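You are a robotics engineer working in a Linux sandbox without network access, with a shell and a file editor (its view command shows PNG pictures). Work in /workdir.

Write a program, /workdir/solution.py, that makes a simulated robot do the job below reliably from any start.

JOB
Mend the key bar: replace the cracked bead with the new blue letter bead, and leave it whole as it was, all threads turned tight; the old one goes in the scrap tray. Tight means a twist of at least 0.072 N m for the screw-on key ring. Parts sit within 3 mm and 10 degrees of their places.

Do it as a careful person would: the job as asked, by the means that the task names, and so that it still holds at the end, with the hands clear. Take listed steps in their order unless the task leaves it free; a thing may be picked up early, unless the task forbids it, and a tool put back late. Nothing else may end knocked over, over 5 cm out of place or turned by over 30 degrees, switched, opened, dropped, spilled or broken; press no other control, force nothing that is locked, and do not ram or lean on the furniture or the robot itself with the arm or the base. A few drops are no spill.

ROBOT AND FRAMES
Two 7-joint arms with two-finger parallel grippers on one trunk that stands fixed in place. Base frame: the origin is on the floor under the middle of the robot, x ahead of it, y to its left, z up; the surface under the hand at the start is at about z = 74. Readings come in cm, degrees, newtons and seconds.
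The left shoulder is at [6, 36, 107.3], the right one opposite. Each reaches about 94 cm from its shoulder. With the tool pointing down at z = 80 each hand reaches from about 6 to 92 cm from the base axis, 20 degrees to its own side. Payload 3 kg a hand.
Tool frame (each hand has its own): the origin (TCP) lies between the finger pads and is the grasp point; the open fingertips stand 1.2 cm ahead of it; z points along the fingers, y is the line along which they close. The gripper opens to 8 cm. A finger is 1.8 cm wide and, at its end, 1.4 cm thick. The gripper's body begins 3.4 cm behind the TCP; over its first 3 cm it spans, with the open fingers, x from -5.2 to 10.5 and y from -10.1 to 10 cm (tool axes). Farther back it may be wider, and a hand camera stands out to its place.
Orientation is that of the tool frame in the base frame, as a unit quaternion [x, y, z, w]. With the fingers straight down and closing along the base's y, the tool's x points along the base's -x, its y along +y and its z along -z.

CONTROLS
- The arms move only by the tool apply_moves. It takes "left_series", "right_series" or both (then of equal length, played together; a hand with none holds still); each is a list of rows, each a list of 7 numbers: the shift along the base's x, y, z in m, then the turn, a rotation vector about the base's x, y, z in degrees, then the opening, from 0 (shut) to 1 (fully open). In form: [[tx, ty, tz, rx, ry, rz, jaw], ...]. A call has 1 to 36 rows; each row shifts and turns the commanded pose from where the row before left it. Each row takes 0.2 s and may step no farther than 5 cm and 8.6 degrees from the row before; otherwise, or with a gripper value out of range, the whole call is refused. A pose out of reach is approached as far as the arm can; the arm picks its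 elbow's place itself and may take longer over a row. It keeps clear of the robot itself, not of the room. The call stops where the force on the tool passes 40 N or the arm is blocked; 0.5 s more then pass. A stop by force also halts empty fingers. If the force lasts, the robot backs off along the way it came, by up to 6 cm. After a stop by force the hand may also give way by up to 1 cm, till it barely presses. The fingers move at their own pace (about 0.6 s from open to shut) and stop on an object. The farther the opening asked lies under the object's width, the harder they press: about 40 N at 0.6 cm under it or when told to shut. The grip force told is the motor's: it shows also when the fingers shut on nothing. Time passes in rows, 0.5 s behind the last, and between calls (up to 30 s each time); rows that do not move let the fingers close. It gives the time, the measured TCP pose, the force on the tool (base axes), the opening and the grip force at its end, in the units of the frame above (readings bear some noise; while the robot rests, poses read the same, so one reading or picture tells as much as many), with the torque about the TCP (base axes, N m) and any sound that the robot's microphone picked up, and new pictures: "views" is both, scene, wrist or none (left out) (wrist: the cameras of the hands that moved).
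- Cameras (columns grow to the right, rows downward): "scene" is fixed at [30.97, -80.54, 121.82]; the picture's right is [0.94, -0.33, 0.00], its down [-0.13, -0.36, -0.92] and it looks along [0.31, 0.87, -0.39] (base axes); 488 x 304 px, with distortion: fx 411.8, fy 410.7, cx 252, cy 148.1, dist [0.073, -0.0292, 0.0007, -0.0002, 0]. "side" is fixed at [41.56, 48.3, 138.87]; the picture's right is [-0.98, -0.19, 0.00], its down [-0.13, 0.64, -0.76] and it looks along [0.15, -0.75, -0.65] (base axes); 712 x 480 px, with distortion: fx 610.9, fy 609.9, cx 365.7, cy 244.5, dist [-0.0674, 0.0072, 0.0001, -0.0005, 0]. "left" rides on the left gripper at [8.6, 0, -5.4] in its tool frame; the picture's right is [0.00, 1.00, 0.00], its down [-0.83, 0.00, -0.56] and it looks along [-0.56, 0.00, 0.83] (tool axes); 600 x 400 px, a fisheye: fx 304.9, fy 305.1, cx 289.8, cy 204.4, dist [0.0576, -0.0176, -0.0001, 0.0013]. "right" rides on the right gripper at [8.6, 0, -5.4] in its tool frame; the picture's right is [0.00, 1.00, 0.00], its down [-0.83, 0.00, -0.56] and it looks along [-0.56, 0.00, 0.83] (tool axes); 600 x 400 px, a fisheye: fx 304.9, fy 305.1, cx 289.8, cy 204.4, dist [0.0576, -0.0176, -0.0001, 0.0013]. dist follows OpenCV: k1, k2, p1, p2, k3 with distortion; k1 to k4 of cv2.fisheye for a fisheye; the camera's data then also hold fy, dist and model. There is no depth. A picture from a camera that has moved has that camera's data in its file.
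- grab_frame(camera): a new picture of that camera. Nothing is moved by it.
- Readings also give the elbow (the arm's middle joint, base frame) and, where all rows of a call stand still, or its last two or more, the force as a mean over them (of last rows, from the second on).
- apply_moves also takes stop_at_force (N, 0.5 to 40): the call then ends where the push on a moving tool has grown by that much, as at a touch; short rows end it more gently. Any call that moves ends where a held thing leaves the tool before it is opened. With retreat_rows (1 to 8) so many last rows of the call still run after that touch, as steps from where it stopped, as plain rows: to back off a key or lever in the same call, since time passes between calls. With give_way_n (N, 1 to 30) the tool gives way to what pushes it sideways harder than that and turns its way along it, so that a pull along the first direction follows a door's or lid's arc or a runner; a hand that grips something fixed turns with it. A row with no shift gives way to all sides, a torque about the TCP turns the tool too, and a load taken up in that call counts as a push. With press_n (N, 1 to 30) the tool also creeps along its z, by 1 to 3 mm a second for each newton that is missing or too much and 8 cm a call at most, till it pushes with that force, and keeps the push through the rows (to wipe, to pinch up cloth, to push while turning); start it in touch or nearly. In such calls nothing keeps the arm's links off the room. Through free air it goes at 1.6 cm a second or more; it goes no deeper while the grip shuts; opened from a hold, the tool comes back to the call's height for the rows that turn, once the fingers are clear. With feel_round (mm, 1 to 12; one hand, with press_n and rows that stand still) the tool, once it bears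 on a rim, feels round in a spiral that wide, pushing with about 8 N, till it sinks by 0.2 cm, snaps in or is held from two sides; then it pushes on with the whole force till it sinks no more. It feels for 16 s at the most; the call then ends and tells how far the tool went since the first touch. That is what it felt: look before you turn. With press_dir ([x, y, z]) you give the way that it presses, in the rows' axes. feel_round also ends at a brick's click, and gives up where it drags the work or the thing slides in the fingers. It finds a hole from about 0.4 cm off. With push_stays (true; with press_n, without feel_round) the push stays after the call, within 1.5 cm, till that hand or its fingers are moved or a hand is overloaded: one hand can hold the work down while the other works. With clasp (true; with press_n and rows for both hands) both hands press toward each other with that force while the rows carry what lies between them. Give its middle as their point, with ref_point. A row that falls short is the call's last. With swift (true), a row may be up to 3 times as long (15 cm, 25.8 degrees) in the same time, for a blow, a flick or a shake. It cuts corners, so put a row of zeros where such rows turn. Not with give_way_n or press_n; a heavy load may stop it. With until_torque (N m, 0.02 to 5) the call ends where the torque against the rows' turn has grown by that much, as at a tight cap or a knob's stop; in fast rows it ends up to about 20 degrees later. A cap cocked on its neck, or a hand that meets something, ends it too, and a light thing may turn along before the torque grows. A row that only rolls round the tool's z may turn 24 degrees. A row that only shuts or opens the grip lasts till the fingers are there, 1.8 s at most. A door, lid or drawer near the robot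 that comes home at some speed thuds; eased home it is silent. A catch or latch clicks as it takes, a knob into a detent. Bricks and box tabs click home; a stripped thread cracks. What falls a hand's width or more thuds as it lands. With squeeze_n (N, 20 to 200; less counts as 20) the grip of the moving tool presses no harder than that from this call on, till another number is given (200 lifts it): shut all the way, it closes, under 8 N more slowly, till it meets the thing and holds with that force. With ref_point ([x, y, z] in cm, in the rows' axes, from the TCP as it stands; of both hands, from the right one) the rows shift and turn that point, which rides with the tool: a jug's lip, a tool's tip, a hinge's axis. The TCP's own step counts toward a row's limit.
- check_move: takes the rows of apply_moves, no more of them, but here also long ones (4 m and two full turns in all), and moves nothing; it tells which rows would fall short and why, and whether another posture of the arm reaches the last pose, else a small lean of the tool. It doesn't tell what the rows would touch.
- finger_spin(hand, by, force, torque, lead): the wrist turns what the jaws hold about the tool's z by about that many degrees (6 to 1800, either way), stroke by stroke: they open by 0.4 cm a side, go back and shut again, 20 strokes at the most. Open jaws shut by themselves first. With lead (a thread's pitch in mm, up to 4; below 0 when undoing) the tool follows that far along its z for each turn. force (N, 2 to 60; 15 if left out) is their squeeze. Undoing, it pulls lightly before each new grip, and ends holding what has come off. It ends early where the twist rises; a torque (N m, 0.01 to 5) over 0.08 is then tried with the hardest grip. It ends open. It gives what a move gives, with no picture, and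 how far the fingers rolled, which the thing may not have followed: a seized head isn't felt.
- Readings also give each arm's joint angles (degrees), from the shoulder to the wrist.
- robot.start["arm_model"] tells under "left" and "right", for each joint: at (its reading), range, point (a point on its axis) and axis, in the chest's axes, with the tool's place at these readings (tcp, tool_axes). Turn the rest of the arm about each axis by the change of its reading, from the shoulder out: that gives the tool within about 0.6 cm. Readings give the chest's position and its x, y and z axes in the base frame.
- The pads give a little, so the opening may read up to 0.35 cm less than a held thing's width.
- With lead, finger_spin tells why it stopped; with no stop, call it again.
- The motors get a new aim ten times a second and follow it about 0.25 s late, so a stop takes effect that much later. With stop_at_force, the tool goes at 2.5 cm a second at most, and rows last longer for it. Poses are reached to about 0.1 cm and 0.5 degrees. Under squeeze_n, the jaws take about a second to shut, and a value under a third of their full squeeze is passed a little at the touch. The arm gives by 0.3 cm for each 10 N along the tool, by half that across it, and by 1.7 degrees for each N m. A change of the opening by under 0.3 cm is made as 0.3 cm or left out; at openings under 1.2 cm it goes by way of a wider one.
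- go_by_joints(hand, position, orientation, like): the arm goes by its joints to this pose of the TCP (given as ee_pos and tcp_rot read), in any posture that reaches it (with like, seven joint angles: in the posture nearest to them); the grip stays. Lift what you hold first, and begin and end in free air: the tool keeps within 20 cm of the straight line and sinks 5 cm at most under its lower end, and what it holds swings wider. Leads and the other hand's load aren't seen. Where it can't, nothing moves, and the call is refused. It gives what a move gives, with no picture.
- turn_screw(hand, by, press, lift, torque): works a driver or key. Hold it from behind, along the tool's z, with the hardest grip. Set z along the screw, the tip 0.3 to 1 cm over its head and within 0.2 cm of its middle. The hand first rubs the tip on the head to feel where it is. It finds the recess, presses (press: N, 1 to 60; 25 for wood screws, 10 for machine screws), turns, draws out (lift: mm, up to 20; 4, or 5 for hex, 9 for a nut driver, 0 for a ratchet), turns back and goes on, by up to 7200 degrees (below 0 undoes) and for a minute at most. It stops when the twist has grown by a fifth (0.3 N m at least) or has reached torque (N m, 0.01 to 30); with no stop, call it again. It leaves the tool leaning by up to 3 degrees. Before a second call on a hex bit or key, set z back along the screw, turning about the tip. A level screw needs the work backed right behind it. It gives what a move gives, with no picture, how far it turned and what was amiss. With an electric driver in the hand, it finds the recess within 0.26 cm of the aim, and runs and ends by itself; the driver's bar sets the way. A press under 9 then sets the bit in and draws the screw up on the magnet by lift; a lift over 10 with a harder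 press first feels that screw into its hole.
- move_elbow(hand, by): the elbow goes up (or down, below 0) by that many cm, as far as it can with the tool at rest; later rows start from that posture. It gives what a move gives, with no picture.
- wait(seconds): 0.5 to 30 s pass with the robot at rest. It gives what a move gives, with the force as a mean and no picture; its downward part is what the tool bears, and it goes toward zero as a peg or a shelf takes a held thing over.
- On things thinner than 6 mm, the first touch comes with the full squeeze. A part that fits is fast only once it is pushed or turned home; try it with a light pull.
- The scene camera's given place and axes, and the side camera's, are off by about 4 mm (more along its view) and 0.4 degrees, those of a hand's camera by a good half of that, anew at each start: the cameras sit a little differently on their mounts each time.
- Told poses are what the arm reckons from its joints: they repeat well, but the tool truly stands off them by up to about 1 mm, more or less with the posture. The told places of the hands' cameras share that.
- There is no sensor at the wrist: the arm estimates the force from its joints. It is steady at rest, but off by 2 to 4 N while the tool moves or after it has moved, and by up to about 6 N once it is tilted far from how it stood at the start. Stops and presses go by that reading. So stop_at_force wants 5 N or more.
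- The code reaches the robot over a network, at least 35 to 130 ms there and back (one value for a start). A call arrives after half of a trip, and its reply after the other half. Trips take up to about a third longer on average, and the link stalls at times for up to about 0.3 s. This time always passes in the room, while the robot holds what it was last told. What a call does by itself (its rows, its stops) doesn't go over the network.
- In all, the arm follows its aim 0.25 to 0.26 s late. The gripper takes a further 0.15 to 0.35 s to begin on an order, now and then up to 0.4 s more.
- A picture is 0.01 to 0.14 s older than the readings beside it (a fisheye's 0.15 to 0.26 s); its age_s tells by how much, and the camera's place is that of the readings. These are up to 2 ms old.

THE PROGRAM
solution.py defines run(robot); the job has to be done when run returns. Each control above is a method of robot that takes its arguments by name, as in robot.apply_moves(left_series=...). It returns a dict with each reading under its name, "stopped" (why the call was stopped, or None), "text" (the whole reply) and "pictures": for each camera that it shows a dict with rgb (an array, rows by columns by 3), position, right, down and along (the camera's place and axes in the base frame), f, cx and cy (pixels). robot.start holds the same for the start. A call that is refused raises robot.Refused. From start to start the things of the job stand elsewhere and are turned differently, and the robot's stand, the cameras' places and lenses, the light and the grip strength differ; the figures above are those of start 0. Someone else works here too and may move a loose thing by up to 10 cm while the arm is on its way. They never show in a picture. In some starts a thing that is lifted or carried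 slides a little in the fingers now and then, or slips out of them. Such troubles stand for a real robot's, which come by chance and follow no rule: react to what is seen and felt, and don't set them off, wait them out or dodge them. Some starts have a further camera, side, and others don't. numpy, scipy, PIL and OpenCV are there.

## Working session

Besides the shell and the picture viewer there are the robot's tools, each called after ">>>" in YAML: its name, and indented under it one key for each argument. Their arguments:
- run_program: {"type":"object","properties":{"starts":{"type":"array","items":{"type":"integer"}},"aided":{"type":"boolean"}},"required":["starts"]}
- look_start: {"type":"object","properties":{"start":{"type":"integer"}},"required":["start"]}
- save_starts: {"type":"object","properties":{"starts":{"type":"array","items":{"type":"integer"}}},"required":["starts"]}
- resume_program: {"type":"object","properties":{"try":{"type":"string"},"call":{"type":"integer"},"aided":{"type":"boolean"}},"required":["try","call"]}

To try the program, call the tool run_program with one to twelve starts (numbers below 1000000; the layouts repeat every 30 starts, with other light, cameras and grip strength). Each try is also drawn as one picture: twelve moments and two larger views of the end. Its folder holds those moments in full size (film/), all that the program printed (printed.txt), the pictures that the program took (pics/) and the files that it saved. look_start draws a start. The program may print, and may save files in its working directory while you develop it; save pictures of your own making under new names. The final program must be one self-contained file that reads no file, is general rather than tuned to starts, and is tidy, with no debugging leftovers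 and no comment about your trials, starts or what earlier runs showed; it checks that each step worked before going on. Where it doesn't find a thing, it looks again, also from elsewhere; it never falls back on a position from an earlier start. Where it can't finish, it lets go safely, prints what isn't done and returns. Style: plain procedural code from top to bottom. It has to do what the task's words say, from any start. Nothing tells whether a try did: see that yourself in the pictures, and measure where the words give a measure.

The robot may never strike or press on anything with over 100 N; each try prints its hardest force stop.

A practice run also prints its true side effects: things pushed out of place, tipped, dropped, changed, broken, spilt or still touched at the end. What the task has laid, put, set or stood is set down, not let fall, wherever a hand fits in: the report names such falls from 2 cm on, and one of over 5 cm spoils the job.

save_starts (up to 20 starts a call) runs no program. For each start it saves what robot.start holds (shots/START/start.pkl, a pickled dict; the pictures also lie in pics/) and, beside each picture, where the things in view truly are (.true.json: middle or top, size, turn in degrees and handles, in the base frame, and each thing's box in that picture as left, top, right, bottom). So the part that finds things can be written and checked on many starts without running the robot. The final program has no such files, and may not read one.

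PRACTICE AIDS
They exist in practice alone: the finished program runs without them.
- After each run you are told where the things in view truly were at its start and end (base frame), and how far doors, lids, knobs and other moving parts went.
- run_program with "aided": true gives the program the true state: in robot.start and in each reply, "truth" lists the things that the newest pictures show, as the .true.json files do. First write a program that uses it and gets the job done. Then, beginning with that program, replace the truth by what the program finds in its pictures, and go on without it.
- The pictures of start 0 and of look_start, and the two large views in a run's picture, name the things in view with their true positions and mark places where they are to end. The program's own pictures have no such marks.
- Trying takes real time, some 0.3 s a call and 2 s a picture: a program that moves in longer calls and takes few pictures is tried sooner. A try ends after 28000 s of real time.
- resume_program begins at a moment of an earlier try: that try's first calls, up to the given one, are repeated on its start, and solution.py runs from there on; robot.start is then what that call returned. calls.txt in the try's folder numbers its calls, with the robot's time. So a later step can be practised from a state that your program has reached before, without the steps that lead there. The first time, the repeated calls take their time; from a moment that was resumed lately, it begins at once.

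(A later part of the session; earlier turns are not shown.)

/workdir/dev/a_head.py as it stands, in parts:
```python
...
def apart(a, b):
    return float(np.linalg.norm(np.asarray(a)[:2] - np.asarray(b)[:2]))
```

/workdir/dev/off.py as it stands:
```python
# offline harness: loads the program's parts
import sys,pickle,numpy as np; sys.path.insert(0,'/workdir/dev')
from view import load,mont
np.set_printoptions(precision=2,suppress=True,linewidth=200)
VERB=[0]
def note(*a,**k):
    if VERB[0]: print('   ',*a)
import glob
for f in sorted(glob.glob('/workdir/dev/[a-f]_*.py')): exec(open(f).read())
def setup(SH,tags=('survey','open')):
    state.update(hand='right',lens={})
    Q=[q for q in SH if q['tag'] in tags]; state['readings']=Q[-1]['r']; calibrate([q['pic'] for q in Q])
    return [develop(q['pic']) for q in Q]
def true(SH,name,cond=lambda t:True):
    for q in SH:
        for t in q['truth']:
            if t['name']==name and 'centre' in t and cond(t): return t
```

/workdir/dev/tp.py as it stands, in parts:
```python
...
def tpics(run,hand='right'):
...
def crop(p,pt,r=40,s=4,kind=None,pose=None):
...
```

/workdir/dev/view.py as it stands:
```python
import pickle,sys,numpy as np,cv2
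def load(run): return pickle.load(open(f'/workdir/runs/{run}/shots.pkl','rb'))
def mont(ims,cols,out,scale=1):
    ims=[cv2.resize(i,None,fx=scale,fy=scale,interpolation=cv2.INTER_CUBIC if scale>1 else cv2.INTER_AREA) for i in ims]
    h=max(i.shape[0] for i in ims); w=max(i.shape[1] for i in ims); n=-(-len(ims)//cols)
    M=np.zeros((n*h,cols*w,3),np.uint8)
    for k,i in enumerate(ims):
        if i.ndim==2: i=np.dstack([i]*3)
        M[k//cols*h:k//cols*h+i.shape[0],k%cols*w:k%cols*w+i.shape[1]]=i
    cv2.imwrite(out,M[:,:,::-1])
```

```bash
cd /workdir && cat dev/wrap.py dig.py dev/tp.py; ls; ls dev
```

```text
# ---- dev logging
np.set_printoptions(precision=2, suppress=True, linewidth=250)
LOG = open('log.txt', 'w'); DEV = {'n': 0, 'truth': [], 'clock': 0, 'pic': 0}
TN = {'ring': 'screw-on key ring', 'star': 'star bead', 'red': 'letter bead', 'new': 'letter bead', 'cracked': 'cracked bead'}
def _tr(name, near):
    c = [t for t in DEV['truth'] if t['name'] == name and 'centre' in t]
    return min(c, key=lambda t: np.linalg.norm(np.array(t['centre']) - near)) if c else None
def note(*a, part=None, pose=None, held=None, rod=None, everything=None):
    o = ' '.join(str(x) for x in a).replace('array', '').replace('np.float64', '')
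    if part:
        t = _tr(TN[part], pose[:3] + (0, 0, .7))
        if t: o += f"  ERR {pose - (*t['centre'][:2], t['foot_top_z'][0], nearest(t['yaw'] + 180 * (part == 'star'), PERIOD[part], pose[3]))} tilt{t['tilt']}"
    if rod:
        t = _tr('bead bar', np.zeros(3))
        if t: o += f"  ERR {state['rod'] - t['centre'][:2]} yaw{t['yaw']} tilt{t['tilt']}"
    if held and DEV.get('aided'):
        state['robot'].grab_frame(camera=state['hand'])
        t = _tr(TN[held], tcp() - (0, 0, .7)); b = _tr('bead bar', np.zeros(3))
        if t: o += f"  HELD {np.array([*t['centre'][:2], t['foot_top_z'][0]]) - tcp()} yaw{t['yaw']} tilt{t['tilt']}"
        st = _tr('star bead', tcp())
        if st and held == 'ring' and apart(st['centre'], tcp()) < 3: o += f" STAR{st['yaw']} RED{_tr('letter bead', tcp())['yaw']}"
        if b and apart(b['centre'], tcp()) < 3: o += f" BAR z{b['foot_top_z'][0]} yaw{b['yaw']} tilt{b['tilt']}"
    print(f"{DEV['clock']:.0f} #{DEV['n']} {o}", file=LOG, flush=True)
class Wrap:
    def __init__(s, r): s.r = r; s.start = r.start; s.Refused = r.Refused; DEV['aided'] = 'truth' in r.start
    def __getattr__(s, name):
        def f(**k):
            try: r = getattr(s.r, name)(**k)
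            except s.r.Refused as e:
                note('REFUSED', name, e, str(k)[:300]); raise
            DEV['n'] += 1; DEV['clock'] = r.get('clock', DEV['clock'])
            if name == 'grab_frame': DEV['truth'] = r.get('truth', [])
            h = [l for l in r['text'].split('\n') if 'heard' in l]
            if name == 'apply_moves' and (r['stopped'] or h): note('STOP', (r['stopped'] or '')[:70], h or '', r[state['hand'] + '_ee_pos'], r[state['hand'] + '_wrist_force'])
            return r
        return f
def restore(robot, rod, loose, home=None, ring_on=False, hand='right'):
    import pickle
    old = pickle.load(open('/workdir/shots/0/start.pkl', 'rb')) if 'arm_model' not in robot.start else robot.start
    robot.start = {**{k: old[k] for k in ('arm_model',)}, **robot.start}
    begin(robot); state['hand'] = hand; state['ring_on'] = ring_on
    state['rod'] = np.array(rod, float); state['card'] = state['rod'] + (60, 0), heading(0)
    for h in ('left', 'right'): state['gap'][h] = state['readings'][h + '_finger_gap']
    go(z=max(TRAVEL, aim()[2])); go(gap=8)
    state['views'] = survey(); state['card'] = find_card(state['views']); state['tray'] = find_tray(state['views'], state['rod'] + (0, 3), 32)
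    state['loose'] = {k: np.array([*v, TABLE, 0.]) for k, v in loose.items()}
    state['home'] = home or dict(ring=90, star=94, red=93, cracked=93, new=93)
_run = run
def run(robot):
    try: (DEVRUN if 'DEVRUN' in globals() else _run)(Wrap(robot))
    except Exception:
        import traceback; note(traceback.format_exc()); print(traceback.format_exc()[-600:])
    if DEV['aided']:
        for c in ('right', 'scene'):
            r = robot.grab_frame(camera=c)
            note(c, [(t['name'][:6], t['yaw'], t['tilt'], t['foot_top_z'][0]) for t in r['truth'] if 'centre' in t and 'rod' in state and apart(t['centre'], state['rod']) < 1.5])
    note('END')
import sys,re,glob,numpy as np
# digest of logs: python3 dig.py RUN [starts]
def nums(s): return np.array([float(x) for x in re.findall(r'-?\d+\.?\d*(?:e-?\d+)?',s)])
ds=[f'runs/{sys.argv[1]}_start{s}' for s in sys.argv[2:]] or sorted(glob.glob(f'runs/{sys.argv[1]}_start*'),key=lambda d:int(d.split('start')[1]))
for d in ds:
    L=open(d+'/log.txt').read().split('\n'); out=[]; spins=0; ent=''
    for l in L:
        m=re.match(r'(\d+) #(\d+) (.*)',l)
        if not m: out.append(l[:150]) if l.strip() else 0; continue
        t,n,b=m.groups(); w=b.split()[0]; tag=f'[{t}s#{n}] '
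        if w=='STOP':
            if 'changed by' not in b or 'heard' in b: out.append(tag+re.sub(r'stopped in row \d+ |\(\w+ hand\): ','',b)[:130])
        elif w in('LOST','REFUSED','Traceback'): out.append(tag+b[:150])
        elif w=='fit':
            mis=float(b.split(']')[1].split()[0])
            e=nums(b.split('ERR')[1].split('tilt')[0]) if 'ERR' in b else np.zeros(4)
            if mis>2.4 or abs(e[:2]).max()>.3 or abs(e[3])>7: out.append(tag+b[:130])
        elif w=='rod' and 'ERR' in b and abs(nums(b.split('ERR')[1])[:2]).max()>.19: out.append(tag+b[:100])
        elif w=='aim' and ' 0 0 ' not in b: out.append(tag+b[:110])
        elif w=='aim' and 'HELD' in b:
            h=nums(b.split('HELD')[1]); z=-1.62 if 'ring' in b else -1.45
            if abs(h[2]-z)>.17 or h[4]>2: out.append(tag+'SLID '+b[:12]+b.split('HELD')[1][:40])
        elif w=='choice':
            c=nums(b)
            if c[1]>1.5 or abs(c[6])>0: out.append(tag+b[:100])
        elif w=='gripped' and not(1.25<float(b.split()[2])<1.5 or 2.15<float(b.split()[2])<2.35): out.append(tag+b[:120])
        elif w=='setting' and abs(float(b.split()[2]))>.25: out.append(tag+b[:110])
        elif w=='seat' and abs(float(b.split()[1]))>.25: out.append(tag+b[:110])
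        elif w=='off': ent+=f' off{float(b.split()[2]):.0f}'
        elif w=='spin':
            spins+=1
            if 'None' not in b[:60]: ent+=f' spin{spins}@{nums(b)[3]:.0f}'
        elif w=='right': ent+=' END '+' '.join(f"{a[:2]}{float(y):.0f}"+(f't{tl}' if tl not in('0','1') else '') for a,y,tl in re.findall(r"\('([\w\- ]+)', (-?[\d.]+), (\d+)",b))
        elif w=='END': ent+=f' {t}s'
    print(d[5:],ent); [print('    ',o) for o in out[:int(__import__('os').environ.get('N',14))]]
# try-picture helpers
exec(open('/workdir/dev/off.py').read())
import json,re,os
def tpics(run,hand='right'):
    L=[l for l in open(f'/workdir/runs/{run}/log.txt') if ' lens ' in l]
    n=[float(x) for x in re.findall(r'-?\d+\.?\d*',L[0 if hand=='right' else -1].split('lens')[1])]
    state.update(hand=hand,lens={hand:(1/np.array(n[:3]),np.array(n[3:6]))})
    P={}
    for f in sorted(glob.glob(f'/workdir/runs/{run}/pics/*_{hand}.json')):
        p=json.load(open(f)); p={k:np.array(v) if isinstance(v,list) else v for k,v in p.items()}
        p['rgb']=cv2.imread(f[:-4]+'png')[:,:,::-1]
        P[int(os.path.basename(f).split('_')[0])]=p
    return P
def crop(p,pt,r=40,s=4,kind=None,pose=None):
    d=develop(p); c=project(d,pt).astype(int)
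    im=np.pad(d['image'],((r+200,)*2,(r+200,)*2,(0,0)))[c[1]+200:c[1]+200+2*r,c[0]+200:c[0]+200+2*r]
    im=cv2.resize(im,None,fx=s,fy=s,interpolation=cv2.INTER_CUBIC)
    o=np.clip(im*150,0,255).astype(np.uint8)
    if kind:
        cs,_=cv2.findContours(coloured(im,kind),cv2.RETR_LIST,cv2.CHAIN_APPROX_NONE); cv2.drawContours(o,cs,-1,(0,255,0),1)
        if pose is not None:
            h=cv2.convexHull(((project(d,shape_at(kind,np.array(pose,float)))-c+r+.5)*s-.5).astype(np.int32)); cv2.polylines(o,[h],True,(255,255,0),1)
    return o
__pycache__
build.sh
dev
dig.py
lg.sh
mont.py
pics
runs
shots
solution.py
start0
summ.py
v
a_head.py
b_move.py
c_see.py
cam.py
d_plan.py
e1.py
e2.py
e3.py
e4.py
e5.py
e6.py
e7.py
e8.py
e_parts.py
f_job.py
handv.py
lib0.py
lib1.py
off.py
t1.pkl
t1.py
t2.py
t3.py
t4.py
t5.py
t6.py
t7.py
t8.py
t9.py
tp.py
v1_dev.py
view.py
vis.py
wrap.py
x_a.py
x_hand.py
x_reach.py
```

```bash
cd /workdir && cat dev/off.py; cat dev/x_a.py | head -60; ls runs | tr '\n' ' '; ls runs/015_start7 runs/015_start7/pics | head -30; grep -n "fit \(red\|cracked\|new\)\|hole" runs/015_start7/log.txt | head -30
```

```text
# offline harness: loads the program's parts
import sys,pickle,numpy as np; sys.path.insert(0,'/workdir/dev')
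from view import load,mont
np.set_printoptions(precision=2,suppress=True,linewidth=200)
VERB=[0]
def note(*a,**k):
    if VERB[0]: print('   ',*a)
import glob
for f in sorted(glob.glob('/workdir/dev/[a-f]_*.py')): exec(open(f).read())
def setup(SH,tags=('survey','open')):
    state.update(hand='right',lens={})
    Q=[q for q in SH if q['tag'] in tags]; state['readings']=Q[-1]['r']; calibrate([q['pic'] for q in Q])
    return [develop(q['pic']) for q in Q]
def true(SH,name,cond=lambda t:True):
    for q in SH:
        for t in q['truth']:
            if t['name']==name and 'centre' in t and cond(t): return t
def yaws(tag):
    r = state['robot'].grab_frame(camera='right')
    T = sorted([t for t in r['truth'] if 'centre' in t and apart(t['centre'], state['rod']) < 1.5], key=lambda t: t['foot_top_z'][0])
    note(tag, [int(t['yaw']) for t in T], 'barz', T[0]['foot_top_z'][0], 'ring-bar', np.subtract(T[-1]['centre'], T[0]['centre'])[:2], round(tcp()[2]-ROD_TOP-1.62,2), reading('wrist_force'))
def DEVRUN(robot):
    restore(robot, (73.45,-6.55), dict(ring=(60.6,-7.2)))
    on_bar('star')
    fetch('ring'); travel(state['rod'], 116)
    for step in (0.1, 0.03):
      for d in [(0,0),(.1,0),(0,.1),(-.1,0),(0,-.1),(0,0)]:
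        go(z=89.1); go(xy=state['rod']+d, yaw=116); settle(state['rod']+d)
        yaws(f'before {step} {d}')
        lower(88.4, step=.1); lower(THREAD_START + 1.62 - 0.3, step=step)
        yaws('   entry')
        go(z=tcp()[2]); go(yaw=146); go(z=aim()[2]+.6, step=.1)
        if not carries('ring'): return
003_start0 004_start0 005_start0 006_start1 006_start13 006_start3 006_start4 007_start0 008_start0 008_start1 008_start10 008_start13 008_start3 009_start15 009_start19 009_start2 009_start25 009_start26 009_start32 009_start35 009_start37 009_start5 009_start7 010_start60 010_start63 010_start64 010_start66 010_start69 010_start71 010_start74 010_start76 010_start77 010_start84 011_start0 011_start5 012_start11 012_start14 012_start16 012_start17 012_start19 012_start3 012_start4 012_start6 012_start7 012_start9 013_start3 014_start3 015_start11 015_start12 015_start13 015_start14 015_start16 015_start18 015_start3 015_start4 015_start6 015_start7 016_start0 017_start11 018_start11 runs/015_start7:
calls.txt
film
film.png
log.txt
pics
printed.txt
solution.py

runs/015_start7/pics:
000_left.json
000_left.png
000_right.json
000_right.png
000_scene.json
000_scene.png
000_side.json
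000_side.png
003_right.json
003_right.png
006_right.json
006_right.png
008_right.json
008_right.png
010_right.json
010_right.png
016_right.json
016_right.png
019_right.json
019_right.png
23:198 #148 fit red [ 68.5  -21.49  83.44  92.96] 0.9  ERR [ 0.    0.01 -0.26 -1.04] tilt0
30:234 #174 fit cracked [ 68.5  -21.52  82.02  93.31] 1.2  ERR [ 0.   -0.02 -0.28  0.31] tilt0
39:276 #202 fit cracked [66.49 -1.58 74.04  0.24] 1.0  ERR [-0.01 -0.08 -0.36  0.24] tilt0
44:290 #215 fit new [ 58.08 -17.58  73.8  -24.73] 1.2  ERR [-0.02 -0.08 -0.2  -1.73] tilt0
45:290 #215 hole 0.7122286 {(155.2745231962158): np.float32(-0.030629635), (245.2745231962158): np.float32(-0.4532616)}
52:329 #242 fit new [ 53.08 -20.02  73.8  -27.56] 1.4  ERR [-0.02 -0.02 -0.2  -2.56] tilt0
53:329 #242 hole 0.6755685 {(152.44430405433815): np.float32(0.047514677), (242.44430405433815): np.float32(-0.21050894)}
55:335 #249 fit new [ 53.08 -19.92  73.78 -25.24] 1.4  ERR [-0.02  0.08 -0.22 -0.24] tilt0
61:367 #279 fit new [ 68.57 -21.58  82.03  92.67] 1.2  ERR [-0.03  0.02 -0.27 -0.33] tilt0
65:374 #286 fit red [74.14 -9.5  73.84  3.85] 0.9  ERR [-0.06  0.   -0.16  0.85] tilt0
66:374 #286 hole 0.27121174 {(183.84985633357525): np.float32(0.2001934), (273.84985633357525): np.float32(0.17683095)}
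68:379 #293 fit red [74.17 -9.5  73.8   4.59] 1.6  ERR [-0.03 -0.   -0.2   1.59] tilt0
74:413 #327 fit red [ 68.52 -21.52  83.43  92.37] 0.7  ERR [ 0.02 -0.02 -0.27  0.37] tilt0
```

View /workdir/start0/pics/000_side.png

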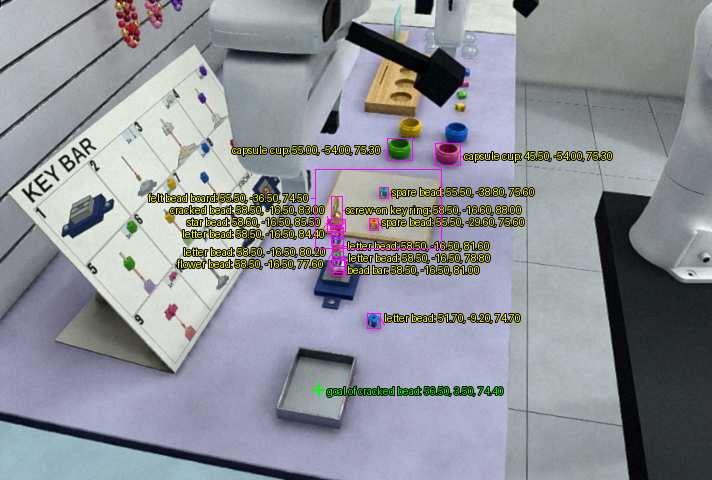

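```bash
cd /workdir && cat > /tmp/t.py <<'E'
exec(open('/workdir/dev/tp.py').read())
ims=[]
P=tpics('015_start7'); K=sorted(P)
def two(n): 
    i=[k for k in K if k<=n+1][-2:]; return [P[k] for k in i]
for n,pt in [(148,(68.5,-21.5,84.4)),(174,(68.5,-21.5,83)),(249,(53.1,-20,74.7)),(293,(74.2,-9.5,74.7)),(286,(74.2,-9.5,74.7))]:
    for p in two(n): ims.append(crop(p,np.array(pt),r=30,s=4))
im=np.vstack([np.hstack(ims[0::2]),np.hstack(ims[1::2])])
cv2.imwrite('v/a.png',im[:,:,::-1])
E
python3 /tmp/t.py; cat dev/view.py | head -30
```

```text
import pickle,sys,numpy as np,cv2
def load(run): return pickle.load(open(f'/workdir/runs/{run}/shots.pkl','rb'))
def mont(ims,cols,out,scale=1):
    ims=[cv2.resize(i,None,fx=scale,fy=scale,interpolation=cv2.INTER_CUBIC if scale>1 else cv2.INTER_AREA) for i in ims]
    h=max(i.shape[0] for i in ims); w=max(i.shape[1] for i in ims); n=-(-len(ims)//cols)
    M=np.zeros((n*h,cols*w,3),np.uint8)
    for k,i in enumerate(ims):
        if i.ndim==2: i=np.dstack([i]*3)
        M[k//cols*h:k//cols*h+i.shape[0],k%cols*w:k%cols*w+i.shape[1]]=i
    cv2.imwrite(out,M[:,:,::-1])Traceback (most recent call last):
  File "/tmp/t.py", line 8, in <module>
    im=np.vstack([np.hstack(ims[0::2]),np.hstack(ims[1::2])])
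    return _nx.concatenate(arrs, 0, dtype=dtype, casting=casting)
           ~~~~~~~~~~~~~~~^^^^^^^^^^^^^^^^^^^^^^^^^^^^^^^^^^^^^^^
ValueError: all the input array dimensions except for the concatenation axis must match exactly, but along dimension 1, the array at index 0 has size 1200 and the array at index 1 has size 1024
```

View /workdir/v/a.png

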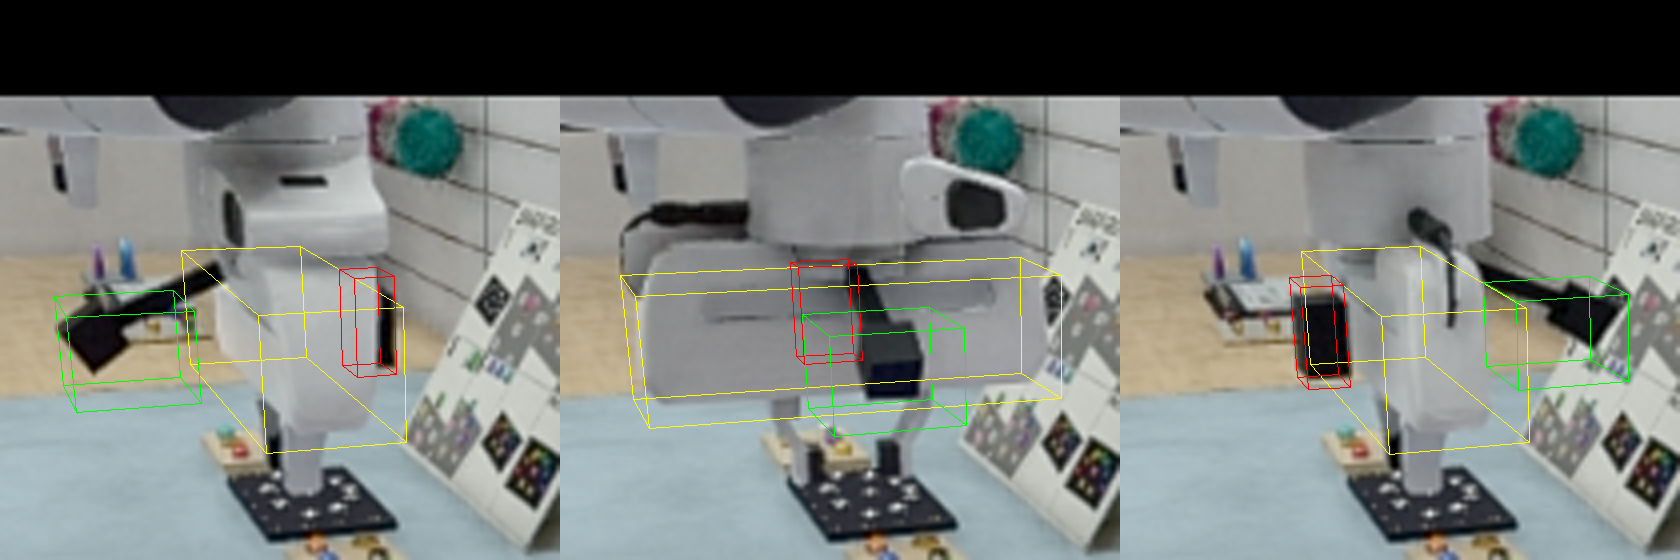

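```bash
cd /workdir && cat > /tmp/t.py <<'E'
exec(open('/workdir/dev/tp.py').read())
ims=[]
P=tpics('015_start7'); K=sorted(P)
print([(k,P[k]['position'].round(0).tolist()) for k in K if 135<k<180])
def two(pt,zmax,lo,hi): 
    return [P[k] for k in K if lo<=k<=hi and apart(P[k]['position'],pt)<10 and P[k]['position'][2]<zmax][:2]
for lo,hi,zm,pt in [(140,150,99,(68.5,-21.5,84.4)),(168,176,99,(68.5,-21.5,83)),(243,251,90,(53.1,-20,74.7)),(287,295,90,(74.2,-9.5,74.7)),(280,288,99,(74.2,-9.5,74.7))]:
    for p in two(pt,zm,lo,hi): ims.append(crop(p,np.array(pt),r=30,s=4))
mont(ims[0::2]+ims[1::2],5,'v/a.png')
E
python3 /tmp/t.py
```

```text
[(143, [70.0, -10.0, 81.0]), (151, [60.0, -21.0, 95.0]), (153, [68.0, -30.0, 95.0]), (157, [69.0, -30.0, 92.0]), (166, [57.0, -34.0, 81.0]), (174, [60.0, -22.0, 95.0]), (176, [69.0, -30.0, 95.0])]
```

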